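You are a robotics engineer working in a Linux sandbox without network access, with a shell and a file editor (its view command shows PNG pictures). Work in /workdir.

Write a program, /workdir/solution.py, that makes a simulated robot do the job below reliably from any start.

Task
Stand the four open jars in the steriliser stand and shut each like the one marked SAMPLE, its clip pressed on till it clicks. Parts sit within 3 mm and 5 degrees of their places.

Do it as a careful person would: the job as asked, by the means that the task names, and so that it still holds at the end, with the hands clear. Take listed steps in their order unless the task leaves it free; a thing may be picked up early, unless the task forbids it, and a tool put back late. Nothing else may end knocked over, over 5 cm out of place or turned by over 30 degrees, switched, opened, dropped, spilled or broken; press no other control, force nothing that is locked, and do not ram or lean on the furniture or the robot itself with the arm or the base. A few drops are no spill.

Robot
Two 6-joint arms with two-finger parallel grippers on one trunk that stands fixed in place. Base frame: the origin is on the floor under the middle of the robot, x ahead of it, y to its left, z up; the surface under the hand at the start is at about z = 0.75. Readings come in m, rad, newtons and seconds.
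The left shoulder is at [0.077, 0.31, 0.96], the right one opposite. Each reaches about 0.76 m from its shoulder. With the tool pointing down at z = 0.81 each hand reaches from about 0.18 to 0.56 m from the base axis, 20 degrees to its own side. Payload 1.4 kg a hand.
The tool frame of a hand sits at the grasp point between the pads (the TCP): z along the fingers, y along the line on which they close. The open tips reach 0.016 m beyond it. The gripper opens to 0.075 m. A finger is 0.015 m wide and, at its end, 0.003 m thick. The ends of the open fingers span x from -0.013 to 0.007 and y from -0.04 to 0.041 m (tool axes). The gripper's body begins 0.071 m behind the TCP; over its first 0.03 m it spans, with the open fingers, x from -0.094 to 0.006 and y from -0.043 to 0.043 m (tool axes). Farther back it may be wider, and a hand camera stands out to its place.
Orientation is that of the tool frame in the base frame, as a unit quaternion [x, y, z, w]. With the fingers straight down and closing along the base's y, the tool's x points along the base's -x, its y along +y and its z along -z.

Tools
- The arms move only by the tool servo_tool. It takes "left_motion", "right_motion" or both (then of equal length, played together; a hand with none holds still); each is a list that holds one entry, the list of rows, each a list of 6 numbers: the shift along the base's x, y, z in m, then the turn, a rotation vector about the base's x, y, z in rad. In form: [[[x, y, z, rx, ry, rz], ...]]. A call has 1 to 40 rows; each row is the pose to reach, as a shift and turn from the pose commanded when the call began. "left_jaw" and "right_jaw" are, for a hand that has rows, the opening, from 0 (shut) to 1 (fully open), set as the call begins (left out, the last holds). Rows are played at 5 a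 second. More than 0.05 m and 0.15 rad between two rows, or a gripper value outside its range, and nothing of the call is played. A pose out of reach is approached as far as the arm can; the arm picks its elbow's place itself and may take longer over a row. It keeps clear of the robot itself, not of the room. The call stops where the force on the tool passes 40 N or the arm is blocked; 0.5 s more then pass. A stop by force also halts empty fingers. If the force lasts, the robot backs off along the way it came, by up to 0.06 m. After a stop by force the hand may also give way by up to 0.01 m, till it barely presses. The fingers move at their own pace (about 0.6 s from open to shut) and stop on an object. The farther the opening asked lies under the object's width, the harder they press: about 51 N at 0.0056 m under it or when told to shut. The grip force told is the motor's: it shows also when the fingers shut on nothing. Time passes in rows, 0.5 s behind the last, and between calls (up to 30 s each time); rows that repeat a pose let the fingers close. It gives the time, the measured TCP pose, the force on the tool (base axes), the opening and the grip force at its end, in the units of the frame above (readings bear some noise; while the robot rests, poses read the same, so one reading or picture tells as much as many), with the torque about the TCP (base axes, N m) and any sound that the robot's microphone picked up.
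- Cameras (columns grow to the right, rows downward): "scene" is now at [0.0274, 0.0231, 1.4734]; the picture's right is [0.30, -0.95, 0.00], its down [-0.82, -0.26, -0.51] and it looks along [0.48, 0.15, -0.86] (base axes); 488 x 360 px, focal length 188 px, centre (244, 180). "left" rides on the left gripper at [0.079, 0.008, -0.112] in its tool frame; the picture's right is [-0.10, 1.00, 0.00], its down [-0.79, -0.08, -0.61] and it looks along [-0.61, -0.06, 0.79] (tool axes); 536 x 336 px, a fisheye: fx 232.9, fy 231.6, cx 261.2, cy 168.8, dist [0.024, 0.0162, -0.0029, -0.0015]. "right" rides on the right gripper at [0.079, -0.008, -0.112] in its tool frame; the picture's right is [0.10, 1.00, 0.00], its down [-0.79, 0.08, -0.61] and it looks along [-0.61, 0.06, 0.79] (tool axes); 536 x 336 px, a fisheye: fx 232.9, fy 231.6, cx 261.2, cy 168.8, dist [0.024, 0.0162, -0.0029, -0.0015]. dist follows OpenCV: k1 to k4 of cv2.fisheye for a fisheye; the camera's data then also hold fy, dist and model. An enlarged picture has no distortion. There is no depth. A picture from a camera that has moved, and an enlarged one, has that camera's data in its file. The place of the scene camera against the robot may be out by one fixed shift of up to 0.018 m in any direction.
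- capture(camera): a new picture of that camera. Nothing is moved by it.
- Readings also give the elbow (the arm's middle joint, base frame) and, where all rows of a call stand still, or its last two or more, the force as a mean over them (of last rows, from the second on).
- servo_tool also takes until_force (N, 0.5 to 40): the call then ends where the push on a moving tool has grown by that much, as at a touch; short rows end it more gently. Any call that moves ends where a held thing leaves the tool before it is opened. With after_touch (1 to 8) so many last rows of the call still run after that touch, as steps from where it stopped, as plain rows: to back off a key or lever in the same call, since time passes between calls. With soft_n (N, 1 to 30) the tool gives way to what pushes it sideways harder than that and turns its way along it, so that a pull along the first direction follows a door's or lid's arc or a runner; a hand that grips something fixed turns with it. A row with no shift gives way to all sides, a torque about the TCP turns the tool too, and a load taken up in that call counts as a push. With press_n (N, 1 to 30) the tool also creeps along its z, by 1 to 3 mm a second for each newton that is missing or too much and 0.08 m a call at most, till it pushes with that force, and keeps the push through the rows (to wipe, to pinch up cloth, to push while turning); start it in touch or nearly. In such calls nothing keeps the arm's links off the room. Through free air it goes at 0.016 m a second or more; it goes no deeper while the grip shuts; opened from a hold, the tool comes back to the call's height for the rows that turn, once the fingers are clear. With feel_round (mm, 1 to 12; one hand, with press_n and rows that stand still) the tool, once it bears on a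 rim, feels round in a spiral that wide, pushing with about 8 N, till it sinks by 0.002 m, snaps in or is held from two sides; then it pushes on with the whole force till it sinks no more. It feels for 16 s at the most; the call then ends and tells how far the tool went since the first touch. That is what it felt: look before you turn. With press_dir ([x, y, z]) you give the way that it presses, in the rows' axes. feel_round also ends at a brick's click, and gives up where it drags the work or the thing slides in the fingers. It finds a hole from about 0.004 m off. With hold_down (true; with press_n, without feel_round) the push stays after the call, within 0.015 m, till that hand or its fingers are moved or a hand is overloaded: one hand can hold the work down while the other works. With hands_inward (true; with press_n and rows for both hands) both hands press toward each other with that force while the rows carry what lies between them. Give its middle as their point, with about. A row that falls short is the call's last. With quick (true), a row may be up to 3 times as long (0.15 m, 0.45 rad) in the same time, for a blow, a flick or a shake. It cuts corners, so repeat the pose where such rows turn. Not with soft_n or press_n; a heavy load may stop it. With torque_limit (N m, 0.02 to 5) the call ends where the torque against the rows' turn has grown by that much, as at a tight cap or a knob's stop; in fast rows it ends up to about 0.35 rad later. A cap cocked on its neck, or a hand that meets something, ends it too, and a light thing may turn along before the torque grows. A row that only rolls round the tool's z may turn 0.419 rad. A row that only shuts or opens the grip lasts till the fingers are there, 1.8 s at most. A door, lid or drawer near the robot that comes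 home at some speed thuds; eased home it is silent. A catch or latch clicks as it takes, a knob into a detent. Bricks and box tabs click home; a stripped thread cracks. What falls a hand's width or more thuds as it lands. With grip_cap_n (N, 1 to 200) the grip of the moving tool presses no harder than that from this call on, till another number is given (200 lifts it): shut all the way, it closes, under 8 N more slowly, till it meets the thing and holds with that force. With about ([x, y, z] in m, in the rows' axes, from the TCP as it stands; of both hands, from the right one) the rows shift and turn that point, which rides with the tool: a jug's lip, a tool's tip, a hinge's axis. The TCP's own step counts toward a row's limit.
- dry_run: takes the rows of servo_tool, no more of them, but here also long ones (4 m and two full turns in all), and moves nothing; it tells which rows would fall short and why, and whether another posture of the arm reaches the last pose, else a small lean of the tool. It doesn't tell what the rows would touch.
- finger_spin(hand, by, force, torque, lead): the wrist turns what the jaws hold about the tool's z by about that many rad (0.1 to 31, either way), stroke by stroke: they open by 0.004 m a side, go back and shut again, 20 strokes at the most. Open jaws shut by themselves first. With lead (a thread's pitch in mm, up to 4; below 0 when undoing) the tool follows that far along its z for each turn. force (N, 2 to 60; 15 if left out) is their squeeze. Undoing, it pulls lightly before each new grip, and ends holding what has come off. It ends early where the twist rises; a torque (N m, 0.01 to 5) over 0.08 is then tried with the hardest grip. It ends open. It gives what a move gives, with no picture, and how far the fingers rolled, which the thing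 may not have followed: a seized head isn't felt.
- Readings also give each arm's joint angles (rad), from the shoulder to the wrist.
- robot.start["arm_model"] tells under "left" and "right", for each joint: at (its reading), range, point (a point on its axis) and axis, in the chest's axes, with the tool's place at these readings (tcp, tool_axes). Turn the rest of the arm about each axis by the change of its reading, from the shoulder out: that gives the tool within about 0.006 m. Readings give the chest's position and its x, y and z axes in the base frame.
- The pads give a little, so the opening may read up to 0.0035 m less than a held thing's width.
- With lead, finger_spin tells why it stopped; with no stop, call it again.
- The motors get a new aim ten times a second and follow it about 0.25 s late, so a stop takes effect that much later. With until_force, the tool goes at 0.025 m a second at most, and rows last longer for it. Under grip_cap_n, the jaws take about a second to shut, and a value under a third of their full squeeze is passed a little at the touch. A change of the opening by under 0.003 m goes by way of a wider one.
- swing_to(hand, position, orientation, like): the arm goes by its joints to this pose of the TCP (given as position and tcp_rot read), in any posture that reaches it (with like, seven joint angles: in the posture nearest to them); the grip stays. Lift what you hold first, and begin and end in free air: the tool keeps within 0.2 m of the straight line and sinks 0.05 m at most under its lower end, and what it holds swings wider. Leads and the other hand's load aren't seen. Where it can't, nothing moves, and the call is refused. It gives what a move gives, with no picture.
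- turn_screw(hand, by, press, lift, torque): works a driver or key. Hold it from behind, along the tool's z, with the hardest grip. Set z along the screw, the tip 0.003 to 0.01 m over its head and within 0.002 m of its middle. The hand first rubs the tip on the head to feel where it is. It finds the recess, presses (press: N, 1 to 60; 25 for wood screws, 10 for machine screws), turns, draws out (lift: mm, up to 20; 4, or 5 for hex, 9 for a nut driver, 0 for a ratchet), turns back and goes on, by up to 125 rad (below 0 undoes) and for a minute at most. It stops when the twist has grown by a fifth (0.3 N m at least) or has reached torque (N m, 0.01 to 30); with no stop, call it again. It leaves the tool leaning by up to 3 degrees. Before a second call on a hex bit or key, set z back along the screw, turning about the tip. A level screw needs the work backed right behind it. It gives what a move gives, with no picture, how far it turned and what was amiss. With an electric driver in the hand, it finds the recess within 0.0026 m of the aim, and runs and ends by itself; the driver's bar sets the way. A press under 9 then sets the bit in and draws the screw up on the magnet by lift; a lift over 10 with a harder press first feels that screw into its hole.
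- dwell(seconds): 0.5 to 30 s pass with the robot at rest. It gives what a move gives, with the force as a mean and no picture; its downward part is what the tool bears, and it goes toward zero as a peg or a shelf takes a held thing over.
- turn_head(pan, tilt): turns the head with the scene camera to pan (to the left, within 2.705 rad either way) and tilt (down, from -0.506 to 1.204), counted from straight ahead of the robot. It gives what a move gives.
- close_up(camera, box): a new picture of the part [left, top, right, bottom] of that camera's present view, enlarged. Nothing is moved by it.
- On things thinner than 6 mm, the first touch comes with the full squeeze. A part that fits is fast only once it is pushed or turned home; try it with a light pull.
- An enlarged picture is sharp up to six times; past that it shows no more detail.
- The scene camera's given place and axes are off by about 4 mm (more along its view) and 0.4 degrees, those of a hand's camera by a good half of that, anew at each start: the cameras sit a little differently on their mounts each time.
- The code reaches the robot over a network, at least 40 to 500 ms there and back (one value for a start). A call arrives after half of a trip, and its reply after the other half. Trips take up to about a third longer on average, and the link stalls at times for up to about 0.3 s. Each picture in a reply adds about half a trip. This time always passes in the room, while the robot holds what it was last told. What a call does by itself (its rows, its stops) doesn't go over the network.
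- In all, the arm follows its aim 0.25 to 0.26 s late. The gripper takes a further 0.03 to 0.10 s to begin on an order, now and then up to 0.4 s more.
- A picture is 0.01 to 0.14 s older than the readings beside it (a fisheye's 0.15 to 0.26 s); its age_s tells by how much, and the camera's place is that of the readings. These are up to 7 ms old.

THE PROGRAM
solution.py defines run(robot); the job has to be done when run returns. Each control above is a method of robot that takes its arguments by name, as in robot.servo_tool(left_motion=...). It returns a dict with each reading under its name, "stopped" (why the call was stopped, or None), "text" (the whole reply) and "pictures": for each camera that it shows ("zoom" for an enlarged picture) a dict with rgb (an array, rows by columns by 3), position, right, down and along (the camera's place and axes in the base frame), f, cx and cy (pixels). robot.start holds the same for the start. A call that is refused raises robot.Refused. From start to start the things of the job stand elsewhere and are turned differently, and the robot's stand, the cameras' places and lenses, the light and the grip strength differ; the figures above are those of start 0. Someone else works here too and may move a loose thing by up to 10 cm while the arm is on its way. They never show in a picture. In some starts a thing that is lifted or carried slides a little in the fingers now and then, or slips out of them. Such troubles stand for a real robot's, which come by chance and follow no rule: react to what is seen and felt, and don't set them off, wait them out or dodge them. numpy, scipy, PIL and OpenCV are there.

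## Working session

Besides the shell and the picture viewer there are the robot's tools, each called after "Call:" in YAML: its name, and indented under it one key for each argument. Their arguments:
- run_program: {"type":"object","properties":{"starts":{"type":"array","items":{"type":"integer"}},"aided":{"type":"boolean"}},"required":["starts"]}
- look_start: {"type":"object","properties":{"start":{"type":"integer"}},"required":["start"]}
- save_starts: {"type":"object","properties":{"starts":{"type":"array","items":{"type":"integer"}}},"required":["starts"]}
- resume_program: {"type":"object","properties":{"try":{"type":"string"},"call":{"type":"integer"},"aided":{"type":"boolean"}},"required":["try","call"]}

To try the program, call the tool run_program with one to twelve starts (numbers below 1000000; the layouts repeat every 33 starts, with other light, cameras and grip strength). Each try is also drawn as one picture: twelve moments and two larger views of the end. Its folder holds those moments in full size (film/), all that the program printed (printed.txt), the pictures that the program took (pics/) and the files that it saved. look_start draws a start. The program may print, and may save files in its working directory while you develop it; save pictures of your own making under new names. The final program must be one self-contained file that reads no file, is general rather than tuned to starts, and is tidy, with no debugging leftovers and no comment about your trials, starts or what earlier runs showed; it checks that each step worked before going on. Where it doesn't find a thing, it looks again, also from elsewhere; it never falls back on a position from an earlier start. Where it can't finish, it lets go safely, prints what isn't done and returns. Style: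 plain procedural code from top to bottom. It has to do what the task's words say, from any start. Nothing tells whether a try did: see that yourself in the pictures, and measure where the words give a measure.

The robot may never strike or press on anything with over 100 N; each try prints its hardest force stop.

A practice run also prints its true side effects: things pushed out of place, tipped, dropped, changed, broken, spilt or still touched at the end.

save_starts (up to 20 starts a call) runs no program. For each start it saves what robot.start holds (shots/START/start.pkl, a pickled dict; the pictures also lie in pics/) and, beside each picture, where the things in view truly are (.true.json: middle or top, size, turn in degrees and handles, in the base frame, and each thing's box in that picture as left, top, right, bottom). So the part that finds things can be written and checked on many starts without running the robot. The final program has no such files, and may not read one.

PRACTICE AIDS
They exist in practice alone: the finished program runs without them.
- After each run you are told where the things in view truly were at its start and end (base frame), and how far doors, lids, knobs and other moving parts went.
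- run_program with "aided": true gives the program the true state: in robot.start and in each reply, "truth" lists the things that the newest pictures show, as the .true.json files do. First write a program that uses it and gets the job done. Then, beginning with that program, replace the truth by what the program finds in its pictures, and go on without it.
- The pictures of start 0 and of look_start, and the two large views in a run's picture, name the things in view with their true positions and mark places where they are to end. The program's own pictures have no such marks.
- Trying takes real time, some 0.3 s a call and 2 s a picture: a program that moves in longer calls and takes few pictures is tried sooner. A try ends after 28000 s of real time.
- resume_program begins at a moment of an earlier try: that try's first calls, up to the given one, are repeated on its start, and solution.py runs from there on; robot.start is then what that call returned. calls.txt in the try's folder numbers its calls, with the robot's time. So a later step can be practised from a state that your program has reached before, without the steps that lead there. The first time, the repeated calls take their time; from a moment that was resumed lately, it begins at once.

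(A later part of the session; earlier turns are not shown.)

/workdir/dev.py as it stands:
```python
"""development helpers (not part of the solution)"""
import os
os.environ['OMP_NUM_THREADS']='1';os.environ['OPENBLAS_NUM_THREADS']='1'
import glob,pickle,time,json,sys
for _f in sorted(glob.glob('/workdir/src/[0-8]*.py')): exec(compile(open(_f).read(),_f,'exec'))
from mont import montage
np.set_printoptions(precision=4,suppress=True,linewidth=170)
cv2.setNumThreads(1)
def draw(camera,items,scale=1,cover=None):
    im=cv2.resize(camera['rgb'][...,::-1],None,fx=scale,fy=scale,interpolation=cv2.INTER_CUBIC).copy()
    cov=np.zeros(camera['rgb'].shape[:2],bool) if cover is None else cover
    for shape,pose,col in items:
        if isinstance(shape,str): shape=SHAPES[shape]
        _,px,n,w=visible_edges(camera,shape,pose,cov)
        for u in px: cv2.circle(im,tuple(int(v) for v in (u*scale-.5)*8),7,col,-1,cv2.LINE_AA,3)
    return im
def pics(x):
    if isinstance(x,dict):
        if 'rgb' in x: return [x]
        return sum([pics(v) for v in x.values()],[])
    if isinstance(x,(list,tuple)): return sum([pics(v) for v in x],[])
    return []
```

Call:
run_program:
  starts: [141,148,137,151,152,153,154,155,156,157,158,159]
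  aided: true

```text
start 141: the program ran to its end; ended at 1996 s after 938 calls; force stops 0; side effects: none; picture: runs/037_start141/film.png
truly, at the start (base frame, m): steriliser stand middle [0.51, 0.11, 0.783], turned -90.0 degrees; ratatouille jar middle [0.381, 0.276, 0.799], turned 46.0 degrees; orange rubber ring middle [0.379, 0.475, 0.777], turned 90.0 degrees; glass jar lid middle [0.325, 0.128, 0.769], turned 148.0 degrees; ratatouille jar middle [0.42, 0.38, 0.799], turned -25.0 degrees; orange rubber ring middle [0.453, 0.475, 0.777], turned 105.0 degrees; glass jar lid middle [0.332, -0.145, 0.769], turned -117.0 degrees; ratatouille jar middle [0.598, 0.303, 0.799], turned 113.0 degrees; orange rubber ring middle [0.527, 0.475, 0.777], turned 120.0 degrees; glass jar lid middle [0.605, -0.109, 0.769], turned -20.0 degrees; ratatouille jar middle [0.7, 0.237, 0.787], turned -168.0 degrees; orange rubber ring middle [0.601, 0.475, 0.777], turned 135.0 degrees; glass jar lid middle [0.478, -0.175, 0.769], turned -128.0 degrees; steel spring clip middle [0.66, 0.01, 0.771], turned 81.0 degrees; steel spring clip middle [0.459, -0.081, 0.783], turned -158.0 degrees; steel spring clip middle [0.67, 0.149, 0.777], turned -3.0 degrees
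truly, at the end (base frame, m): steriliser stand middle [0.51, 0.11, 0.783], turned -90.0 degrees; ratatouille jar middle [0.559, 0.159, 0.803], turned 45.0 degrees; orange rubber ring middle [0.559, 0.159, 0.831], turned 82.0 degrees; glass jar lid middle [0.559, 0.159, 0.84], turned -167.0 degrees; ratatouille jar middle [0.463, 0.158, 0.803], turned -91.0 degrees; orange rubber ring middle [0.461, 0.062, 0.831], turned 52.0 degrees; glass jar lid middle [0.558, 0.063, 0.84], turned -57.0 degrees; ratatouille jar middle [0.558, 0.063, 0.803], turned 87.0 degrees; orange rubber ring middle [0.462, 0.158, 0.831], turned 155.0 degrees; glass jar lid middle [0.462, 0.062, 0.84], turned -20.0 degrees; ratatouille jar middle [0.462, 0.062, 0.803], turned 161.0 degrees; orange rubber ring middle [0.557, 0.063, 0.831], turned 118.0 degrees; glass jar lid middle [0.462, 0.159, 0.84], turned -129.0 degrees; steel spring clip middle [0.463, 0.158, 0.84], turned 106.0 degrees; steel spring clip middle [0.558, 0.063, 0.84], turned -105.0 degrees; steel spring clip middle [0.559, 0.159, 0.84], turned -76.0 degrees

start 148: the program ran to its end; ended at 1701 s after 939 calls; force stops 0; side effects: none; picture: runs/037_start148/film.png
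truly, at the start (base frame, m): steriliser stand middle [0.436, 0.003, 0.783], turned -92.0 degrees; ratatouille jar middle [0.357, 0.208, 0.799], turned -95.0 degrees; orange rubber ring middle [0.279, 0.375, 0.777], turned 90.0 degrees; glass jar lid middle [0.221, -0.119, 0.769], turned -137.0 degrees; ratatouille jar middle [0.229, 0.172, 0.799], turned 140.0 degrees; orange rubber ring middle [0.353, 0.375, 0.777], turned 105.0 degrees; glass jar lid middle [0.228, -0.324, 0.769], turned 126.0 degrees; ratatouille jar middle [0.275, 0.038, 0.799], turned -161.0 degrees; orange rubber ring middle [0.427, 0.375, 0.777], turned 120.0 degrees; glass jar lid middle [0.376, -0.158, 0.769], turned -161.0 degrees; ratatouille jar middle [0.54, 0.209, 0.799], turned 1.0 degrees; orange rubber ring middle [0.501, 0.375, 0.777], turned 135.0 degrees; glass jar lid middle [0.569, -0.169, 0.764], turned -15.0 degrees; steel spring clip middle [0.329, -0.33, 0.783], turned -23.0 degrees; steel spring clip middle [0.455, -0.153, 0.783], turned 128.0 degrees; steel spring clip middle [0.572, -0.291, 0.771], turned 115.0 degrees
truly, at the end (base frame, m): steriliser stand middle [0.436, 0.003, 0.783], turned -91.0 degrees; ratatouille jar middle [0.386, -0.044, 0.803], turned -94.0 degrees; orange rubber ring middle [0.386, -0.045, 0.831], turned 67.0 degrees; glass jar lid middle [0.39, 0.053, 0.84], turned -1.0 degrees; ratatouille jar middle [0.39, 0.052, 0.803], turned 140.0 degrees; orange rubber ring middle [0.39, 0.053, 0.831], turned 114.0 degrees; glass jar lid middle [0.386, -0.044, 0.84], turned 82.0 degrees; ratatouille jar middle [0.483, -0.047, 0.803], turned -161.0 degrees; orange rubber ring middle [0.483, -0.047, 0.831], turned 108.0 degrees; glass jar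 lid middle [0.484, -0.047, 0.84], turned -161.0 degrees; ratatouille jar middle [0.485, 0.049, 0.803], turned 2.0 degrees; orange rubber ring middle [0.484, 0.05, 0.831], turned 117.0 degrees; glass jar lid middle [0.484, 0.05, 0.84], turned -14.0 degrees; steel spring clip middle [0.386, -0.044, 0.84], turned -44.0 degrees; steel spring clip middle [0.483, -0.047, 0.84], turned 151.0 degrees; steel spring clip middle [0.39, 0.052, 0.84], turned 165.0 degrees

start 137: the program ran to its end; ended at 1528 s after 784 calls; force stops 0; side effects: none; picture: runs/037_start137/film.png
truly, at the start (base frame, m): steriliser stand middle [0.51, 0.06, 0.783], turned -90.0 degrees; ratatouille jar middle [0.443, 0.266, 0.799], turned -95.0 degrees; orange rubber ring middle [0.379, 0.425, 0.777], turned 90.0 degrees; glass jar lid middle [0.355, -0.095, 0.769], turned -169.0 degrees; ratatouille jar middle [0.331, 0.165, 0.799], turned 71.0 degrees; orange rubber ring middle [0.453, 0.425, 0.777], turned 105.0 degrees; glass jar lid middle [0.328, -0.193, 0.769], turned 33.0 degrees; ratatouille jar middle [0.597, 0.244, 0.799], turned 132.0 degrees; orange rubber ring middle [0.527, 0.425, 0.777], turned 120.0 degrees; glass jar lid middle [0.363, -0.297, 0.769], turned 0.0 degrees; ratatouille jar middle [0.676, 0.131, 0.787], turned 43.0 degrees; orange rubber ring middle [0.601, 0.425, 0.777], turned 135.0 degrees; glass jar lid middle [0.455, -0.205, 0.769], turned -90.0 degrees; steel spring clip middle [0.642, -0.148, 0.777], turned 16.0 degrees; steel spring clip middle [0.693, -0.212, 0.771], turned 81.0 degrees; steel spring clip middle [0.469, -0.267, 0.783], turned 175.0 degrees
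truly, at the end (base frame, m): steriliser stand middle [0.51, 0.06, 0.783], turned -90.0 degrees; ratatouille jar middle [0.558, 0.107, 0.803], turned -95.0 degrees; orange rubber ring middle [0.558, 0.107, 0.831], turned 39.0 degrees; glass jar lid middle [0.558, 0.107, 0.84], turned -139.0 degrees; ratatouille jar middle [0.463, 0.011, 0.803], turned 70.0 degrees; orange rubber ring middle [0.464, 0.108, 0.831], turned -1.0 degrees; glass jar lid middle [0.558, 0.013, 0.84], turned 63.0 degrees; ratatouille jar middle [0.557, 0.013, 0.803], turned 103.0 degrees; orange rubber ring middle [0.463, 0.01, 0.831], turned 11.0 degrees; glass jar lid middle [0.463, 0.01, 0.84], turned 45.0 degrees; ratatouille jar middle [0.464, 0.108, 0.803], turned 44.0 degrees; orange rubber ring middle [0.557, 0.013, 0.831], turned 131.0 degrees; glass jar lid middle [0.465, 0.109, 0.84], turned 13.0 degrees; steel spring clip middle [0.464, 0.108, 0.84], turned 60.0 degrees; steel spring clip middle [0.557, 0.013, 0.84], turned 90.0 degrees; steel spring clip middle [0.463, 0.011, 0.84], turned 135.0 degrees

start 151: the program ran to its end; ended at 1451 s after 829 calls; force stops 0; side effects: none; picture: runs/037_start151/film.png
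truly, at the start (base frame, m): steriliser stand middle [0.457, 0.126, 0.783], turned -90.0 degrees; ratatouille jar middle [0.383, 0.322, 0.799], turned 34.0 degrees; orange rubber ring middle [0.326, 0.491, 0.777], turned 90.0 degrees; glass jar lid middle [0.273, 0.039, 0.769], turned -60.0 degrees; ratatouille jar middle [0.269, 0.304, 0.799], turned -68.0 degrees; orange rubber ring middle [0.4, 0.491, 0.777], turned 105.0 degrees; glass jar lid middle [0.316, -0.198, 0.769], turned -73.0 degrees; ratatouille jar middle [0.487, 0.301, 0.799], turned 40.0 degrees; orange rubber ring middle [0.474, 0.491, 0.777], turned 120.0 degrees; glass jar lid middle [0.3, 0.16, 0.769], turned -13.0 degrees; ratatouille jar middle [0.487, 0.396, 0.799], turned 105.0 degrees; orange rubber ring middle [0.548, 0.491, 0.777], turned 135.0 degrees; glass jar lid middle [0.616, -0.131, 0.764], turned -168.0 degrees; steel spring clip middle [0.419, -0.242, 0.783], turned 52.0 degrees; steel spring clip middle [0.404, -0.132, 0.783], turned 53.0 degrees; steel spring clip middle [0.643, 0.25, 0.771], turned 73.0 degrees
truly, at the end (base frame, m): steriliser stand middle [0.457, 0.126, 0.783], turned -90.0 degrees; ratatouille jar middle [0.41, 0.078, 0.803], turned 34.0 degrees; orange rubber ring middle [0.411, 0.175, 0.831], turned 33.0 degrees; glass jar lid middle [0.507, 0.079, 0.84], turned -60.0 degrees; ratatouille jar middle [0.411, 0.174, 0.803], turned -67.0 degrees; orange rubber ring middle [0.41, 0.078, 0.831], turned 72.0 degrees; glass jar lid middle [0.409, 0.078, 0.84], turned -73.0 degrees; ratatouille jar middle [0.506, 0.079, 0.803], turned 39.0 degrees; orange rubber ring middle [0.505, 0.174, 0.831], turned 41.0 degrees; glass jar lid middle [0.506,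 0.175, 0.84], turned -13.0 degrees; ratatouille jar middle [0.505, 0.175, 0.803], turned 106.0 degrees; orange rubber ring middle [0.506, 0.079, 0.831], turned 150.0 degrees; glass jar lid middle [0.411, 0.174, 0.84], turned -123.0 degrees; steel spring clip middle [0.41, 0.078, 0.84], turned 135.0 degrees; steel spring clip middle [0.506, 0.079, 0.84], turned 60.0 degrees; steel spring clip middle [0.505, 0.175, 0.84], turned 90.0 degrees

start 152: the program ran to its end; ended at 1624 s after 799 calls; force stops 0; side effects: none; picture: runs/037_start152/film.png
truly, at the start (base frame, m): steriliser stand middle [0.505, 0.045, 0.783], turned -91.0 degrees; ratatouille jar middle [0.321, 0.23, 0.799], turned -103.0 degrees; orange rubber ring middle [0.381, 0.412, 0.777], turned 89.0 degrees; glass jar lid middle [0.354, -0.172, 0.769], turned -103.0 degrees; ratatouille jar middle [0.416, 0.214, 0.799], turned -4.0 degrees; orange rubber ring middle [0.455, 0.411, 0.777], turned 104.0 degrees; glass jar lid middle [0.32, -0.308, 0.769], turned -137.0 degrees; ratatouille jar middle [0.683, 0.239, 0.787], turned 114.0 degrees; orange rubber ring middle [0.529, 0.41, 0.777], turned 119.0 degrees; glass jar lid middle [0.317, 0.01, 0.769], turned -77.0 degrees; ratatouille jar middle [0.497, 0.246, 0.799], turned 84.0 degrees; orange rubber ring middle [0.603, 0.408, 0.777], turned 134.0 degrees; glass jar lid middle [0.628, -0.14, 0.769], turned -103.0 degrees; steel spring clip middle [0.519, -0.214, 0.783], turned -41.0 degrees; steel spring clip middle [0.458, -0.206, 0.783], turned 78.0 degrees; steel spring clip middle [0.693, -0.237, 0.771], turned 69.0 degrees
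truly, at the end (base frame, m): steriliser stand middle [0.506, 0.045, 0.783], turned -91.0 degrees; ratatouille jar middle [0.556, 0.092, 0.803], turned -101.0 degrees; orange rubber ring middle [0.555, 0.092, 0.831], turned 37.0 degrees; glass jar lid middle [0.461, 0.093, 0.84], turned -103.0 degrees; ratatouille jar middle [0.457, -0.003, 0.803], turned -5.0 degrees; orange rubber ring middle [0.46, 0.093, 0.831], turned 72.0 degrees; glass jar lid middle [0.457, -0.002, 0.84], turned -92.0 degrees; ratatouille jar middle [0.46, 0.094, 0.803], turned 85.0 degrees; orange rubber ring middle [0.456, -0.003, 0.831], turned 0.0 degrees; glass jar lid middle [0.556, 0.092, 0.84], turned -63.0 degrees; ratatouille jar middle [0.552, -0.005, 0.803], turned 54.0 degrees; orange rubber ring middle [0.552, -0.006, 0.831], turned 127.0 degrees; glass jar lid middle [0.553, -0.005, 0.84], turned -102.0 degrees; steel spring clip middle [0.457, -0.003, 0.84], turned -46.0 degrees; steel spring clip middle [0.556, 0.092, 0.84], turned 136.0 degrees; steel spring clip middle [0.552, -0.005, 0.84], turned 165.0 degrees

start 153: the program ran to its end; ended at 1455 s after 816 calls; force stops 0; side effects: none; picture: runs/037_start153/film.png
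truly, at the start (base frame, m): steriliser stand middle [0.337, 0.052, 0.783], turned 90.0 degrees; ratatouille jar middle [0.245, 0.217, 0.799], turned -19.0 degrees; orange rubber ring middle [0.301, 0.434, 0.777], turned 89.0 degrees; glass jar lid middle [0.545, 0.035, 0.769], turned 136.0 degrees; ratatouille jar middle [0.341, 0.338, 0.799], turned -26.0 degrees; orange rubber ring middle [0.375, 0.433, 0.777], turned 104.0 degrees; glass jar lid middle [0.231, -0.16, 0.769], turned -37.0 degrees; ratatouille jar middle [0.507, 0.219, 0.799], turned 19.0 degrees; orange rubber ring middle [0.449, 0.431, 0.777], turned 119.0 degrees; glass jar lid middle [0.369, -0.107, 0.769], turned -91.0 degrees; ratatouille jar middle [0.375, 0.231, 0.799], turned -147.0 degrees; orange rubber ring middle [0.523, 0.43, 0.777], turned 134.0 degrees; glass jar lid middle [0.343, -0.288, 0.769], turned -52.0 degrees; steel spring clip middle [0.364, -0.196, 0.783], turned 120.0 degrees; steel spring clip middle [0.508, 0.125, 0.783], turned -49.0 degrees; steel spring clip middle [0.522, -0.084, 0.783], turned -7.0 degrees
truly, at the end (base frame, m): steriliser stand middle [0.337, 0.052, 0.783], turned 90.0 degrees; ratatouille jar middle [0.291, 0.101, 0.803], turned -18.0 degrees; orange rubber ring middle [0.384, 0.005, 0.831], turned -2.0 degrees; glass jar lid middle [0.29, 0.101, 0.84], turned 136.0 degrees; ratatouille jar middle [0.289, 0.006, 0.803], turned -87.0 degrees; orange rubber ring middle [0.386, 0.1, 0.831], turned -1.0 degrees; glass jar lid middle [0.289, 0.005, 0.84], turned -67.0 degrees; ratatouille jar middle [0.384, 0.005, 0.803], turned 20.0 degrees; orange rubber ring middle [0.289, 0.005, 0.831], turned -1.0 degrees; glass jar lid middle [0.386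, 0.1, 0.84], turned -91.0 degrees; ratatouille jar middle [0.385, 0.1, 0.803], turned -146.0 degrees; orange rubber ring middle [0.29, 0.101, 0.831], turned 125.0 degrees; glass jar lid middle [0.385, 0.005, 0.84], turned 8.0 degrees; steel spring clip middle [0.384, 0.005, 0.84], turned 135.0 degrees; steel spring clip middle [0.385, 0.1, 0.84], turned -120.0 degrees; steel spring clip middle [0.289, 0.006, 0.84], turned -45.0 degrees

start 154: the program ran to its end; ended at 2262 s after 1180 calls; force stops 0; side effects: none; picture: runs/037_start154/film.png
truly, at the start (base frame, m): steriliser stand middle [0.41, 0.06, 0.783], turned -90.0 degrees; ratatouille jar middle [0.243, 0.025, 0.799], turned 134.0 degrees; orange rubber ring middle [0.279, 0.425, 0.777], turned 90.0 degrees; glass jar lid middle [0.347, -0.102, 0.769], turned -54.0 degrees; ratatouille jar middle [0.32, 0.33, 0.799], turned -25.0 degrees; orange rubber ring middle [0.353, 0.425, 0.777], turned 105.0 degrees; glass jar lid middle [0.556, -0.196, 0.766], turned 0.0 degrees; ratatouille jar middle [0.321, 0.238, 0.799], turned -20.0 degrees; orange rubber ring middle [0.427, 0.425, 0.777], turned 120.0 degrees; glass jar lid middle [0.244, 0.148, 0.769], turned 53.0 degrees; ratatouille jar middle [0.531, 0.251, 0.799], turned 162.0 degrees; orange rubber ring middle [0.501, 0.425, 0.777], turned 135.0 degrees; glass jar lid middle [0.216, -0.129, 0.769], turned -100.0 degrees; steel spring clip middle [0.511, -0.107, 0.783], turned -67.0 degrees; steel spring clip middle [0.428, -0.157, 0.783], turned 70.0 degrees; steel spring clip middle [0.565, -0.028, 0.777], turned 9.0 degrees
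truly, at the end (base frame, m): steriliser stand middle [0.41, 0.06, 0.783], turned -90.0 degrees; ratatouille jar middle [0.362, 0.012, 0.803], turned 133.0 degrees; orange rubber ring middle [0.457, 0.012, 0.831], turned 48.0 degrees; glass jar lid middle [0.361, 0.109, 0.84], turned -52.0 degrees; ratatouille jar middle [0.458, 0.109, 0.803], turned -24.0 degrees; orange rubber ring middle [0.362, 0.013, 0.831], turned 0.0 degrees; glass jar lid middle [0.459, 0.109, 0.84], turned 61.0 degrees; ratatouille jar middle [0.361, 0.109, 0.803], turned -19.0 degrees; orange rubber ring middle [0.361, 0.109, 0.831], turned 49.0 degrees; glass jar lid middle [0.458, 0.012, 0.84], turned 53.0 degrees; ratatouille jar middle [0.457, 0.011, 0.803], turned 162.0 degrees; orange rubber ring middle [0.458, 0.11, 0.831], turned 103.0 degrees; glass jar lid middle [0.361, 0.013, 0.84], turned 139.0 degrees; steel spring clip middle [0.457, 0.011, 0.84], turned -45.0 degrees; steel spring clip middle [0.458, 0.109, 0.84], turned 61.0 degrees; steel spring clip middle [0.361, 0.109, 0.84], turned 91.0 degrees

start 155: the program ran to its end; ended at 3495 s after 1693 calls; force stops 0; side effects: none; picture: runs/037_start155/film.png
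truly, at the start (base frame, m): steriliser stand middle [0.409, 0.051, 0.783], turned -91.0 degrees; ratatouille jar middle [0.219, 0.176, 0.799], turned -176.0 degrees; orange rubber ring middle [0.284, 0.418, 0.777], turned 89.0 degrees; glass jar lid middle [0.247, -0.206, 0.769], turned 78.0 degrees; ratatouille jar middle [0.333, 0.222, 0.799], turned 76.0 degrees; orange rubber ring middle [0.358, 0.417, 0.777], turned 104.0 degrees; glass jar lid middle [0.434, -0.109, 0.769], turned 16.0 degrees; ratatouille jar middle [0.473, 0.254, 0.799], turned 89.0 degrees; orange rubber ring middle [0.432, 0.416, 0.777], turned 119.0 degrees; glass jar lid middle [0.282, -0.106, 0.769], turned 178.0 degrees; ratatouille jar middle [0.629, 0.229, 0.778], turned -86.0 degrees; orange rubber ring middle [0.506, 0.414, 0.777], turned 134.0 degrees; glass jar lid middle [0.405, -0.204, 0.769], turned -98.0 degrees; steel spring clip middle [0.566, -0.25, 0.763], turned 109.0 degrees; steel spring clip middle [0.526, -0.162, 0.777], turned 174.0 degrees; steel spring clip middle [0.305, -0.321, 0.783], turned 129.0 degrees
truly, at the end (base frame, m): steriliser stand middle [0.409, 0.051, 0.783], turned -91.0 degrees; ratatouille jar middle [0.36, 0.005, 0.803], turned 94.0 degrees; orange rubber ring middle [0.459, 0.098, 0.831], turned 41.0 degrees; glass jar lid middle [0.363, 0.1, 0.84], turned -145.0 degrees; ratatouille jar middle [0.459, 0.098, 0.803], turned 77.0 degrees; orange rubber ring middle [0.363, 0.1, 0.831], turned -2.0 degrees; glass jar lid middle [0.36, 0.006, 0.84], turned 90.0 degrees; ratatouille jar middle [0.457, 0.002, 0.803], turned 89.0 degrees; orange rubber ring middle [0.359, 0.006, 0.831], turned -3.0 degrees; glass jar lid middle [0.459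, 0.098, 0.84], turned -137.0 degrees; ratatouille jar middle [0.363, 0.1, 0.803], turned -83.0 degrees; orange rubber ring middle [0.457, 0.002, 0.831], turned 126.0 degrees; glass jar lid middle [0.457, 0.002, 0.84], turned -96.0 degrees; steel spring clip middle [0.364, -0.138, 0.77], turned -60.0 degrees; steel spring clip middle [0.459, 0.098, 0.84], turned -90.0 degrees; steel spring clip middle [0.457, 0.002, 0.84], turned 165.0 degrees

start 156: the program ran to its end; ended at 1438 s after 763 calls; force stops 0; side effects: none; picture: runs/037_start156/film.png
truly, at the start (base frame, m): steriliser stand middle [0.452, 0.051, 0.783], turned -90.0 degrees; ratatouille jar middle [0.335, 0.232, 0.799], turned 171.0 degrees; orange rubber ring middle [0.319, 0.415, 0.777], turned 90.0 degrees; glass jar lid middle [0.341, -0.12, 0.769], turned 109.0 degrees; ratatouille jar middle [0.361, 0.321, 0.799], turned -25.0 degrees; orange rubber ring middle [0.393, 0.416, 0.777], turned 105.0 degrees; glass jar lid middle [0.392, -0.304, 0.769], turned 145.0 degrees; ratatouille jar middle [0.517, 0.255, 0.799], turned 74.0 degrees; orange rubber ring middle [0.467, 0.416, 0.777], turned 120.0 degrees; glass jar lid middle [0.548, -0.121, 0.769], turned -69.0 degrees; ratatouille jar middle [0.645, 0.237, 0.787], turned -92.0 degrees; orange rubber ring middle [0.541, 0.417, 0.777], turned 135.0 degrees; glass jar lid middle [0.283, -0.221, 0.769], turned -102.0 degrees; steel spring clip middle [0.617, -0.284, 0.771], turned 128.0 degrees; steel spring clip middle [0.527, -0.204, 0.783], turned -32.0 degrees; steel spring clip middle [0.294, 0.012, 0.783], turned 77.0 degrees
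truly, at the end (base frame, m): steriliser stand middle [0.452, 0.051, 0.783], turned -90.0 degrees; ratatouille jar middle [0.406, 0.003, 0.803], turned 113.0 degrees; orange rubber ring middle [0.501, 0.101, 0.831], turned 89.0 degrees; glass jar lid middle [0.501, 0.101, 0.84], turned 109.0 degrees; ratatouille jar middle [0.501, 0.1, 0.803], turned -71.0 degrees; orange rubber ring middle [0.403, 0.101, 0.831], turned 64.0 degrees; glass jar lid middle [0.406, 0.003, 0.84], turned -155.0 degrees; ratatouille jar middle [0.501, 0.003, 0.803], turned 45.0 degrees; orange rubber ring middle [0.406, 0.002, 0.831], turned 0.0 degrees; glass jar lid middle [0.501, 0.004, 0.84], turned -69.0 degrees; ratatouille jar middle [0.403, 0.1, 0.803], turned -128.0 degrees; orange rubber ring middle [0.501, 0.003, 0.831], turned 40.0 degrees; glass jar lid middle [0.403, 0.1, 0.84], turned -103.0 degrees; steel spring clip middle [0.403, 0.1, 0.84], turned 134.0 degrees; steel spring clip middle [0.501, 0.003, 0.84], turned -60.0 degrees; steel spring clip middle [0.501, 0.1, 0.84], turned 75.0 degrees

start 157: the program ran to its end; ended at 1506 s after 725 calls; force stops 0; side effects: none; picture: runs/037_start157/film.png
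truly, at the start (base frame, m): steriliser stand middle [0.46, 0.21, 0.783], turned -90.0 degrees; ratatouille jar middle [0.293, 0.302, 0.799], turned 128.0 degrees; orange rubber ring middle [0.329, 0.575, 0.777], turned 90.0 degrees; glass jar lid middle [0.285, -0.017, 0.769], turned 120.0 degrees; ratatouille jar middle [0.37, 0.48, 0.799], turned -25.0 degrees; orange rubber ring middle [0.403, 0.575, 0.777], turned 105.0 degrees; glass jar lid middle [0.272, 0.172, 0.769], turned 16.0 degrees; ratatouille jar middle [0.446, 0.371, 0.799], turned 61.0 degrees; orange rubber ring middle [0.477, 0.575, 0.777], turned 120.0 degrees; glass jar lid middle [0.409, -0.137, 0.769], turned 87.0 degrees; ratatouille jar middle [0.49, 0.48, 0.799], turned 105.0 degrees; orange rubber ring middle [0.551, 0.575, 0.777], turned 135.0 degrees; glass jar lid middle [0.626, -0.005, 0.757], turned -28.0 degrees; steel spring clip middle [0.467, 0.002, 0.783], turned -7.0 degrees; steel spring clip middle [0.638, 0.094, 0.771], turned 156.0 degrees; steel spring clip middle [0.376, 0.005, 0.783], turned -157.0 degrees
truly, at the end (base frame, m): steriliser stand middle [0.46, 0.21, 0.783], turned -90.0 degrees; ratatouille jar middle [0.413, 0.259, 0.803], turned 127.0 degrees; orange rubber ring middle [0.508, 0.258, 0.831], turned 1.0 degrees; glass jar lid middle [0.414, 0.162, 0.84], turned 121.0 degrees; ratatouille jar middle [0.414, 0.162, 0.803], turned -72.0 degrees; orange rubber ring middle [0.414, 0.162, 0.831], turned 1.0 degrees; glass jar lid middle [0.509, 0.162, 0.84], turned 76.0 degrees; ratatouille jar middle [0.508, 0.258, 0.803], turned 60.0 degrees; orange rubber ring middle [0.509, 0.162, 0.831], turned 55.0 degrees; glass jar lid middle [0.508, 0.259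, 0.84], turned 132.0 degrees; ratatouille jar middle [0.509, 0.162, 0.803], turned 62.0 degrees; orange rubber ring middle [0.413, 0.259, 0.831], turned 83.0 degrees; glass jar lid middle [0.413, 0.259, 0.84], turned 2.0 degrees; steel spring clip middle [0.508, 0.258, 0.84], turned 90.0 degrees; steel spring clip middle [0.413, 0.259, 0.84], turned 150.0 degrees; steel spring clip middle [0.509, 0.162, 0.84], turned -75.0 degrees

start 158: the program ran to its end; ended at 2797 s after 1201 calls; force stops 0; side effects: none; picture: runs/037_start158/film.png
truly, at the start (base frame, m): steriliser stand middle [0.516, 0.141, 0.783], turned -91.0 degrees; ratatouille jar middle [0.57, 0.315, 0.799], turned 48.0 degrees; orange rubber ring middle [0.391, 0.508, 0.777], turned 89.0 degrees; glass jar lid middle [0.4, -0.225, 0.769], turned 83.0 degrees; ratatouille jar middle [0.43, 0.412, 0.799], turned -26.0 degrees; orange rubber ring middle [0.465, 0.507, 0.777], turned 104.0 degrees; glass jar lid middle [0.334, -0.061, 0.769], turned 112.0 degrees; ratatouille jar middle [0.327, 0.337, 0.799], turned 43.0 degrees; orange rubber ring middle [0.539, 0.505, 0.777], turned 119.0 degrees; glass jar lid middle [0.327, 0.136, 0.769], turned -51.0 degrees; ratatouille jar middle [0.681, 0.256, 0.787], turned -2.0 degrees; orange rubber ring middle [0.613, 0.504, 0.777], turned 134.0 degrees; glass jar lid middle [0.457, -0.123, 0.769], turned -91.0 degrees; steel spring clip middle [0.7, 0.052, 0.771], turned 101.0 degrees; steel spring clip middle [0.489, -0.208, 0.783], turned -62.0 degrees; steel spring clip middle [0.564, -0.128, 0.783], turned -124.0 degrees
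truly, at the end (base frame, m): steriliser stand middle [0.516, 0.141, 0.783], turned -91.0 degrees; ratatouille jar middle [0.566, 0.188, 0.803], turned 46.0 degrees; orange rubber ring middle [0.566, 0.187, 0.831], turned 40.0 degrees; glass jar lid middle [0.467, 0.093, 0.84], turned 113.0 degrees; ratatouille jar middle [0.47, 0.19, 0.803], turned -73.0 degrees; orange rubber ring middle [0.467, 0.093, 0.831], turned -1.0 degrees; glass jar lid middle [0.567, 0.187, 0.84], turned 127.0 degrees; ratatouille jar middle [0.565, 0.093, 0.803], turned -3.0 degrees; orange rubber ring middle [0.565, 0.093, 0.831], turned 35.0 degrees; glass jar lid middle [0.565, 0.093, 0.84], turned -51.0 degrees; ratatouille jar middle [0.467, 0.093, 0.803], turned -35.0 degrees; orange rubber ring middle [0.469, 0.19, 0.831], turned 120.0 degrees; glass jar lid middle [0.47, 0.19, 0.84], turned -90.0 degrees; steel spring clip middle [0.47, 0.19, 0.84], turned 61.0 degrees; steel spring clip middle [0.565, 0.093, 0.84], turned -46.0 degrees; steel spring clip middle [0.566, 0.188, 0.84], turned -91.0 degrees

start 159: the program ran to its end; ended at 1669 s after 767 calls; force stops 0; side effects: none; picture: runs/037_start159/film.png
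truly, at the start (base frame, m): steriliser stand middle [0.46, 0.11, 0.783], turned -90.0 degrees; ratatouille jar middle [0.295, 0.268, 0.799], turned -1.0 degrees; orange rubber ring middle [0.329, 0.475, 0.777], turned 90.0 degrees; glass jar lid middle [0.375, -0.065, 0.769], turned 179.0 degrees; ratatouille jar middle [0.271, 0.1, 0.799], turned -82.0 degrees; orange rubber ring middle [0.403, 0.475, 0.777], turned 105.0 degrees; glass jar lid middle [0.278, -0.237, 0.769], turned 45.0 degrees; ratatouille jar middle [0.531, 0.294, 0.799], turned -168.0 degrees; orange rubber ring middle [0.477, 0.475, 0.777], turned 120.0 degrees; glass jar lid middle [0.644, -0.072, 0.757], turned 72.0 degrees; ratatouille jar middle [0.627, 0.293, 0.787], turned -32.0 degrees; orange rubber ring middle [0.551, 0.475, 0.777], turned 135.0 degrees; glass jar lid middle [0.287, -0.073, 0.769], turned 168.0 degrees; steel spring clip middle [0.381, -0.246, 0.783], turned 23.0 degrees; steel spring clip middle [0.28, 0.001, 0.777], turned -23.0 degrees; steel spring clip middle [0.613, 0.11, 0.777], turned 149.0 degrees
truly, at the end (base frame, m): steriliser stand middle [0.46, 0.11, 0.783], turned -90.0 degrees; ratatouille jar middle [0.508, 0.157, 0.803], turned -6.0 degrees; orange rubber ring middle [0.509, 0.157, 0.831], turned 72.0 degrees; glass jar lid middle [0.51, 0.062, 0.84], turned 180.0 degrees; ratatouille jar middle [0.412, 0.062, 0.803], turned -80.0 degrees; orange rubber ring middle [0.413, 0.062, 0.831], turned 2.0 degrees; glass jar lid middle [0.413, 0.062, 0.84], turned 45.0 degrees; ratatouille jar middle [0.509, 0.062, 0.803], turned -166.0 degrees; orange rubber ring middle [0.413, 0.159, 0.831], turned 61.0 degrees; glass jar lid middle [0.413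, 0.16, 0.84], turned 117.0 degrees; ratatouille jar middle [0.413, 0.159, 0.803], turned -31.0 degrees; orange rubber ring middle [0.509, 0.062, 0.831], turned 137.0 degrees; glass jar lid middle [0.509, 0.157, 0.84], turned -146.0 degrees; steel spring clip middle [0.412, 0.062, 0.84], turned 135.0 degrees; steel spring clip middle [0.509, 0.062, 0.84], turned 60.0 degrees; steel spring clip middle [0.508, 0.157, 0.84], turned 135.0 degrees
```

```bash
cd /workdir && python3 rep.py b 037 2>&1 | cut -c1-400 | tail -60; cat runs/037_start*/printed.txt
```

```text
037_start137 t1527 [4, 4, 4, 4] loose [] | 14 Cr20 2.4|15 Cr40~ NOTAKE moves 18
037_start141 t1995 [4, 4, 4, 4] loose [] | 3 Jl10[243 stopped in row 7 (left hand): the held thing left the tool; the comman ] NOTAKE|6 Rl25[347 stopped in row 14 (left hand): the held thing left the tool; the comma heard: thud] NOPUT|9 Rl15 NOTAKE|15 Lr40 NOTAKE|20 Cr48~ NOPUT moves 22
037_start148 t1700 [4, 4, 4, 4] loose [] | 4 Rl15 NOPUT|7 Rl10 NOPUT moves 18
037_start151 t1451 [4, 4, 4, 4] loose [] | 4 Rl10 NOPUT moves 17
037_start152 t1623 [4, 4, 4, 4] loose [] | 13 Cr40 re re 1.5 moves 17
037_start153 t1454 [4, 4, 4, 4] loose [] |  moves 17
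037_start154 t2262 [4, 4, 4, 4] loose [] | 0 Jl10 0.2 SEARCH SEARCH SEARCH|8 Ll10[823 stopped in row 7 (left hand): the held thing left the tool; the comman ] NOTAKE moves 18
037_start155 t3493 [4, 4, 3, 4] loose ['clip'] | 5 Rl10 NOPUT|15 Cl25 NOTAKE|20 Cr110~ NOTAKE|22 Cr50~ NOTAKE|24 Cr40~ NOTAKE|25 Cr40~ NOTAKE SEARCH|26 Cr40~ NOTAKE|27 Cr40~ NOTAKE|28 Cr40~ NOTAKE|29 Cr40~ NOTAKE moves 30
037_start156 t1438 [4, 4, 4, 4] loose [] | 1 Jl10 NOTAKE|6 Rl10[313 stopped in row 5 (left hand): the held thing left the tool; the comman ] NOTAKE moves 18
037_start157 t1505 [4, 4, 4, 4] loose [] |  moves 16
037_start158 t2797 [4, 4, 4, 4] loose [] | 1 Jl25 NOPUT|3 Jl20 NOTAKE|18 Cr40~ NOTAKE|19 Cr40~ NOTAKE SEARCH moves 22
037_start159 t1669 [4, 4, 4, 4] loose [] | 14 Cr42 2.5 moves 18
```

```bash
cd /workdir && python3 rep.py 037_start155 15 30 2>&1 | cut -c1-260 | tail -90
```

```text
#23 n1031 t2092 clip right 100° [ 299. -271.  773.]->[ 374. -160.  770.] rest cost 23.3 cpu 9
  fit1036 refit clip 0.70 (4.9 -2.0 -4.6|-4.1 -1.9 -0.5)
  fit1042 refit clip 0.69 (-0.1 0.1 -0.0|-0.2 0.1 -0.1)
  creep (0.7 0.1 -33.9) (0.6 0.1 -9.1) (1.8 0.6 -1.2) (1.6 0.5 -1.5) (1.3 0.7 -1.6) rot [ 0.2 -0.1 -0.7]
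  took True 67.8
  fit1054 held_part clip 0.69 (-1.2 -0.1 0.5|0.5 -0.9 -0.8)
  creep (-0.7 0.6 -34.0) (0.8 0.7 -7.9) (1.3 0.3 -1.6) (-1.1 -0.4 -1.1) (-0.8 -0.2 -1.2) rot [-0.4  1.7 -0.3]
  creep (-0.8 -0.2 -5.2) (-0.4 -0.5 -2.1) (-0.3 -0.2 -1.9) rot [-0.3  1.6 -0.3]
   lower True
  fit1064 refit clip 0.63 (0.8 -0.8 1.3|-0.1 -0.2 -0.1)
  put True (375.0 -160.5 771.3) (23.0 -163.0 -47.4)

#24 n1074 t2183 clip right 40° [ 375. -161.  771.]->[ 247. -309.  762.] rest cost 12.8 cpu 8
  fit1079 refit clip 0.64 (1.2 1.0 -2.3|-0.2 -0.1 -0.5)
  creep (3.6 3.0 -34.1) (3.4 2.1 -6.1) (-1.4 -1.1 -2.7) (-2.0 -1.0 -2.4) (-2.1 0.3 -2.2) (-2.7 -1.9 -1.9) (-3.6 -1.6 -3.1) rot [ 0.6  2.4 -1.1]
  fit1092 refit clip 0.63 (0.1 -0.0 0.1|-0.3 -0.0 0.0)
  creep (1.0 -1.4 -34.7) (0.7 0.6 -8.4) (-1.4 -1.1 -2.2) (-2.4 -0.9 -2.1) (-2.7 -2.4 -2.4) (-4.2 -2.0 -2.5) (-5.2 -3.0 -2.5) rot [0.9 3.4 0.9]
  fit1105 refit clip 0.64 (0.0 0.1 -0.1|0.3 -0.1 0.0)
  creep (-0.1 1.1 -35.0) (0.9 0.7 -8.5) (-1.8 -0.6 -2.4) (-2.3 -1.9 -2.2) (-3.2 -2.6 -2.2) (-3.9 -2.5 -2.2) (-4.5 -2.2 -2.7) rot [1.4 3.1 1.2]
  fit1118 refit clip 0.63 (-0.1 0.1 -0.0|-0.2 -0.1 0.0)
  creep (1.2 0.9 -34.3) (0.4 0.9 -8.5) (-0.3 -1.7 -2.4) (-2.1 -1.0 -2.3) (-3.1 -1.5 -2.2) (-3.1 -2.0 -2.6) (-4.6 -2.4 -2.3) rot [0.6 2.9 0.6]
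  fit1131 refit clip 0.63 (0.3 0.0 -0.0|0.0 -0.2 -0.1)
  creep (0.6 0.4 -35.1) (1.3 1.7 -7.9) (-1.2 -1.5 -2.4) (-2.2 -1.1 -2.3) (-2.7 -1.1 -2.4) (-3.6 -2.3 -2.3) (-3.7 -2.7 -2.6) rot [1.  2.9 0.6]
  took False 75.0

#25 n1148 t2335 clip right 40° [ 377. -159.  771.]->[ 247. -309.  762.] rest cost 18.5 cpu 9
  fit1153 refit clip 0.65 (0.3 -0.2 -1.6|0.2 0.1 -0.3)
  creep (1.0 0.5 -35.3) (1.1 1.5 -8.0) (-1.2 -0.3 -2.6) (-1.1 -1.7 -2.4) (-2.3 -1.6 -2.1) (-3.7 -1.5 -2.3) (-4.3 -1.9 -2.6) rot [0.3 2.4 0.6]
  fit1166 refit clip 0.67 (-0.3 2.3 -0.1|-0.1 0.0 2.5)
  creep (0.3 1.9 -34.4) (2.6 0.3 -8.0) (-1.4 -1.3 -2.7) (-3.0 -2.2 -2.3) (-3.9 -2.2 -2.6) (-5.6 -1.8 -2.7) (-6.0 -3.2 -3.0) rot [0.8 3.4 1.6]
  fit1179 refit clip 0.65 (0.2 2.9 0.1|-0.0 -0.0 3.7)
  creep (1.5 2.3 -34.2) (0.6 0.9 -8.4) (-0.6 -0.7 -3.1) (-3.0 -2.0 -2.4) (-3.3 -2.0 -2.4) (-4.7 -3.1 -2.7) (-6.0 -4.3 -2.5) rot [0.1 2.8 1.8]
  fit1192 refit clip 0.64 (-0.4 3.0 0.2|-0.2 0.0 2.7)
  creep (0.1 1.7 -35.3) (1.3 1.7 -9.0) (-1.3 -2.6 -2.6) (-2.8 -2.5 -2.5) (-4.4 -1.0 -2.6) (-5.5 -2.4 -2.8) (-5.5 -4.5 -3.3) rot [1.5 4.2 2.1]
  fit1205 refit clip 0.63 (-0.0 0.0 0.1|0.2 -0.1 0.1)
  creep (0.9 0.1 -35.0) (1.3 1.5 -8.5) (-0.9 -1.2 -2.3) (-2.4 -1.4 -2.2) (-3.0 -1.2 -2.2) (-3.6 -3.5 -2.3) (-4.4 -2.1 -2.7) rot [0.9 3.1 0.7]
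  took False 75.0

#26 n1398 t2882 clip right 40° [ 376. -151.  770.]->[ 247. -309.  762.] rest cost 21.5 cpu 10
  fit1403 refit clip 0.64 (0.5 -0.0 -1.7|0.2 0.1 0.1)
  creep (2.5 0.4 -35.2) (1.4 0.9 -8.0) (-1.5 -0.9 -2.5) (-2.3 -1.2 -2.4) (-2.8 -1.3 -2.2) (-3.7 -2.5 -2.2) (-5.5 -3.7 -2.0) rot [-0.6  2.5 -0. ]
  fit1416 refit clip 0.67 (-0.3 2.3 -0.1|-0.2 -0.0 2.6)
  creep (0.3 2.5 -34.3) (2.0 0.6 -8.2) (-1.5 -1.5 -3.0) (-3.1 -1.9 -2.3) (-3.6 -2.2 -2.4) (-4.8 -3.1 -2.4) (-6.8 -4.2 -2.2) rot [-0.8  2.7  0.8]
  fit1429 refit clip 0.66 (0.5 2.3 0.2|0.1 0.1 2.4)
  creep (1.9 0.7 -34.1) (2.2 -0.2 -8.3) (-0.5 -0.9 -2.5) (-2.4 -1.8 -2.3) (-2.8 -1.6 -2.4) (-4.4 -2.5 -2.3) (-5.4 -3.0 -2.3) rot [-0.7  2.6  1. ]
  fit1442 refit clip 0.64 (0.1 1.7 0.1|-0.2 -0.3 2.6)
  creep (0.9 0.7 -35.0) (0.8 0.6 -8.5) (-1.8 -0.9 -2.8) (-2.3 -1.1 -2.6) (-3.1 -2.7 -2.2) (-4.2 -2.9 -3.1) (-5.7 -2.9 -2.7) rot [0.5 2.7 1.4]
  fit1455 refit clip 0.63 (-0.2 -0.0 0.0|0.3 0.1 0.1)
  creep (0.1 -0.5 -35.7) (2.1 1.5 -7.8) (-1.7 -0.8 -2.7) (-2.7 -1.1 -2.5) (-2.5 -1.5 -2.2) (-3.6 -2.5 -2.4) (-5.5 -3.6 -2.4) rot [0.4 2.8 0.8]
  took False 75.0

#27 n1472 t3036 clip right 40° [ 377. -145.  770.]->[ 247. -309.  762.] rest cost 24.5 cpu 10
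  fit1477 refit clip 0.64 (0.5 0.5 -1.9|-0.0 0.3 0.3)
  creep (1.7 0.5 -36.4) (0.5 1.2 -8.4) (-1.0 -1.3 -2.9) (-2.8 -1.3 -2.8) (-3.2 -2.0 -2.7) (-4.4 -2.4 -2.5) (-6.0 -3.4 -2.5) rot [-0.8  2.7 -0.2]
  fit1490 refit clip 0.63 (-0.3 1.4 0.1|-0.1 0.0 0.8)
  creep (0.4 1.2 -34.4) (0.8 1.2 -8.5) (-0.9 -1.3 -2.5) (-2.7 -1.6 -2.4) (-3.4 -1.2 -2.5) (-4.1 -2.9 -2.2) (-6.1 -3.2 -2.1) rot [-0.9  2.4 -0. ]
  fit1503 refit clip 0.64 (-0.7 1.1 0.2|0.0 -0.0 0.7)
  creep (-0.4 1.6 -34.6) (-0.4 0.4 -9.3) (-1.5 -1.3 -2.6) (-1.9 -1.2 -2.6) (-2.6 -1.7 -2.4) (-4.0 -2.5 -2.3) (-5.1 -2.7 -2.2) rot [-0.7  2.   0.1]
  fit1516 refit clip 0.64 (-0.4 1.2 -0.0|0.1 -0.1 1.4)
  creep (-0.4 0.5 -35.7) (0.6 -0.4 -9.6) (-1.6 -0.9 -2.6) (-2.9 -2.0 -2.4) (-3.7 -2.0 -2.5) (-4.8 -2.8 -2.6) (-7.3 -3.8 -2.2) rot [-0.8  2.5 -0. ]
  fit1529 refit clip 0.63 (0.6 1.6 0.2|-0.1 -0.1 1.8)
  creep (1.1 1.4 -35.0) (0.8 0.7 -8.3) (-0.3 -1.8 -2.7) (-1.3 -1.7 -2.5) (-2.4 -1.9 -2.2) (-3.2 -1.9 -2.4) (-5.5 -3.1 -2.4) rot [-0.8  2.7  0.6]
  took False 75.0

#28 n1546 t3190 clip right 40° [ 377. -139.  770.]->[ 247. -309.  762.] rest cost 27.7 cpu 9
  fit1551 refit clip 0.65 (-1.0 1.5 -1.2|-0.1 -0.0 1.7)
  creep (-0.1 2.0 -35.4) (2.3 0.6 -7.2) (-1.2 -1.1 -2.3) (-2.2 -1.1 -2.4) (-2.9 -1.5 -2.1) (-3.8 -1.9 -2.1) (-5.7 -2.4 -2.2) rot [-0.2  2.   0.8]
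  fit1564 refit clip 0.64 (0.0 0.3 -0.1|0.1 0.0 0.1)
  creep (1.3 0.6 -34.5) (0.8 -0.1 -8.3) (-1.0 -0.4 -2.4) (-2.0 -1.0 -2.3) (-2.0 -1.1 -2.3) (-3.2 -2.0 -2.1) (-3.8 -3.8 -2.1) rot [-0.5  2.   0.1]
  fit1577 refit clip 0.64 (0.2 -0.0 0.1|-0.1 -0.0 0.1)
  creep (0.7 -0.2 -35.1) (1.6 0.7 -8.0) (-0.4 -0.5 -2.5) (-1.9 -1.0 -2.3) (-3.0 -1.4 -2.0) (-3.0 -2.1 -2.7) (-3.6 -2.2 -2.2) rot [-0.5  1.8  0.1]
  fit1590 refit clip 0.65 (-0.5 -0.3 -0.1|0.0 -0.0 -0.2)
  creep (-0.0 -0.7 -34.6) (-0.3 0.3 -9.4) (-1.1 -1.9 -2.4) (-2.2 -1.7 -2.3) (-3.5 -1.2 -2.5) (-4.8 -2.0 -2.2) (-5.6 -3.3 -2.8) rot [0.4 2.1 0.5]
  fit1603 refit clip 0.63 (0.2 0.0 -0.0|-0.1 -0.1 0.1)
  creep (1.1 0.8 -34.9) (0.9 0.3 -7.9) (-1.4 -0.8 -2.6) (-1.8 -1.0 -2.6) (-2.3 -1.5 -2.3) (-2.9 -1.8 -2.4) (-3.4 -2.1 -2.3) rot [-0.3  1.6  0.1]
  took False 75.0

#29 n1620 t3343 clip right 40° [ 376. -138.  770.]->[ 247. -309.  762.] rest cost 31.4 cpu 9
  fit1625 refit clip 0.63 (0.4 0.2 -1.8|0.1 0.2 -0.1)
  creep (1.2 0.6 -36.5) (1.3 0.5 -8.9) (-2.3 -1.3 -2.6) (-3.7 -1.8 -2.6) (-3.8 -1.9 -2.6) (-6.2 -3.1 -2.5) rot [-0.9  2.6 -0.1]
  fit1637 refit clip 0.63 (-0.5 1.4 0.0|0.2 0.2 1.7)
  creep (1.0 1.0 -34.3) (0.7 0.5 -9.1) (-1.8 -0.5 -2.4) (-2.4 -0.8 -2.4) (-2.9 -1.6 -2.2) (-4.1 -2.1 -2.3) (-4.9 -2.4 -2.1) rot [-0.9  2.4  0.4]
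  fit1650 refit clip 0.63 (-0.2 0.4 -0.2|-0.2 -0.2 0.6)
  creep (0.6 0.3 -35.3) (-0.2 0.6 -8.8) (-0.3 -2.0 -2.8) (-2.2 -1.9 -2.8) (-3.4 -1.5 -2.8) (-5.2 -2.6 -2.9) (-7.5 -3.8 -2.8) rot [-0.7  2.7 -0.1]
  fit1663 refit clip 0.61 (-0.6 1.9 0.1|0.2 0.2 1.4)
  creep (0.3 1.2 -34.5) (0.4 -0.4 -9.2) (-2.1 -1.0 -2.6) (-2.7 -1.5 -2.7) (-4.2 -2.5 -2.6) (-5.2 -2.9 -2.5) (-6.4 -3.6 -2.5) rot [-1.   2.7  0.4]
  fit1676 refit clip 0.61 (-0.1 1.9 0.1|0.0 -0.1 2.0)
  creep (1.1 2.5 -34.0) (1.2 -0.2 -9.0) (-0.9 -0.8 -2.5) (-2.2 -1.5 -2.4) (-2.9 -1.6 -2.5) (-3.6 -2.4 -2.4) (-5.9 -3.1 -2.4) rot [-1.   2.7  0.5]
  took False 75.0
```

```bash
cd /workdir && cat t42.py; cat sh.py; cat t55.py | head -30
```

```text
"""t42 RUN [nmin nmax [name]]: when did things truly move"""
from rep import *
L=load(sys.argv[1]);lo,hi=(int(sys.argv[2]),int(sys.argv[3])) if len(sys.argv)>2 else (0,9999)
nm=sys.argv[4] if len(sys.argv)>4 else ''
last={};k=-1
for e in L:
    if e['tag']=='move':
        k+=1
        if lo<=e['n']<=hi: print('#',k,e['n'],e['kind'],e['arm'])
    if e['tag']=='truth':
        for t in e['truth']:
            key=t['name'];p=np.array(t['centre']);y=t['yaw']
            c=[q for q in last.get(key,[]) if np.linalg.norm(q[0]-p)<.0012 and abs((q[1]-y+180)%360-180)<2 and q[2]==t['tilt']]
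            if not c:
                if key in last and lo<=e['n']<=hi and e['n']>12 and nm in key: print('  ',e['n'],key.split()[-1],p,y,t['tilt'])
                last.setdefault(key,[]).append((p,y,t['tilt']))
"""sh.py RUN:pic,pic RUN:pic ... -> pics/m.png"""
src=open('rep.py').read().split("if sys.argv[1:2]")[0];exec(src)
ims=[]
for a in sys.argv[1:]:
    d,ns=a.split(':');plain=d.endswith('p');d=d.rstrip('p')
    for n in ns.split(','):
        show(d,[int(n)],'pics/_t.png',cols=1,scale=.66,plain=plain);ims.append(cv2.resize(cv2.imread('pics/_t.png'),(354,354)))
while len(ims)%min(4,len(ims)): ims.append(ims[0]*0)
c=min(4,len(ims));cv2.imwrite('pics/m.png',np.concatenate([np.concatenate(ims[i:i+c],1) for i in range(0,len(ims),c)]))
from rep import *
exec(open('src/90_job.py').read())
def state(d,k):
    arms,w=pickle.loads([e for e in load(d) if e['tag']=='state'][k]['state'])
    for a in arms: a['both']=arms
    return arms,w
if __name__=='__main__':
    arms,w=state(sys.argv[1],int(sys.argv[2]))
    print(w['stand'][:3,3],np.degrees(np.arctan2(w['stand'][1,0],w['stand'][0,0])),w['board'][:3,3],[a['origin'] for a in arms],[a['offsets'] for a in arms])
    for t in loose_parts(w):
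        if t['pose'][0,3]>.62:
            print(t['kind'],t['pose'][:3,3],t['pose'][:3,2],will_be_shut_in(arms,w,t),taking_costs(arms,t,margins_of(heights_of(w,[t]))).min())
            if t['kind']=='lid':
                mg=margins_of(heights_of(w,[t]))
                xs=np.arange(.63,.72,.01);ys=np.arange(-.12,.2,.01)
                for x in xs[::-1]:
                    P=np.array([shift(x,y,t['pose'][2,3]) for y in ys[::-1]])
                    c=cost_table(arms,'lid',P,mg).min(axis=1)
                    print('%.2f'%x,' '.join('%2.0f'%v if np.isfinite(v) else ' .' for v in c))
                print('    ',' '.join('%2d'%abs(round(y*100)) for y in ys[::-1]))
                print(plan_pushing(arms,w,t) is not None)
```

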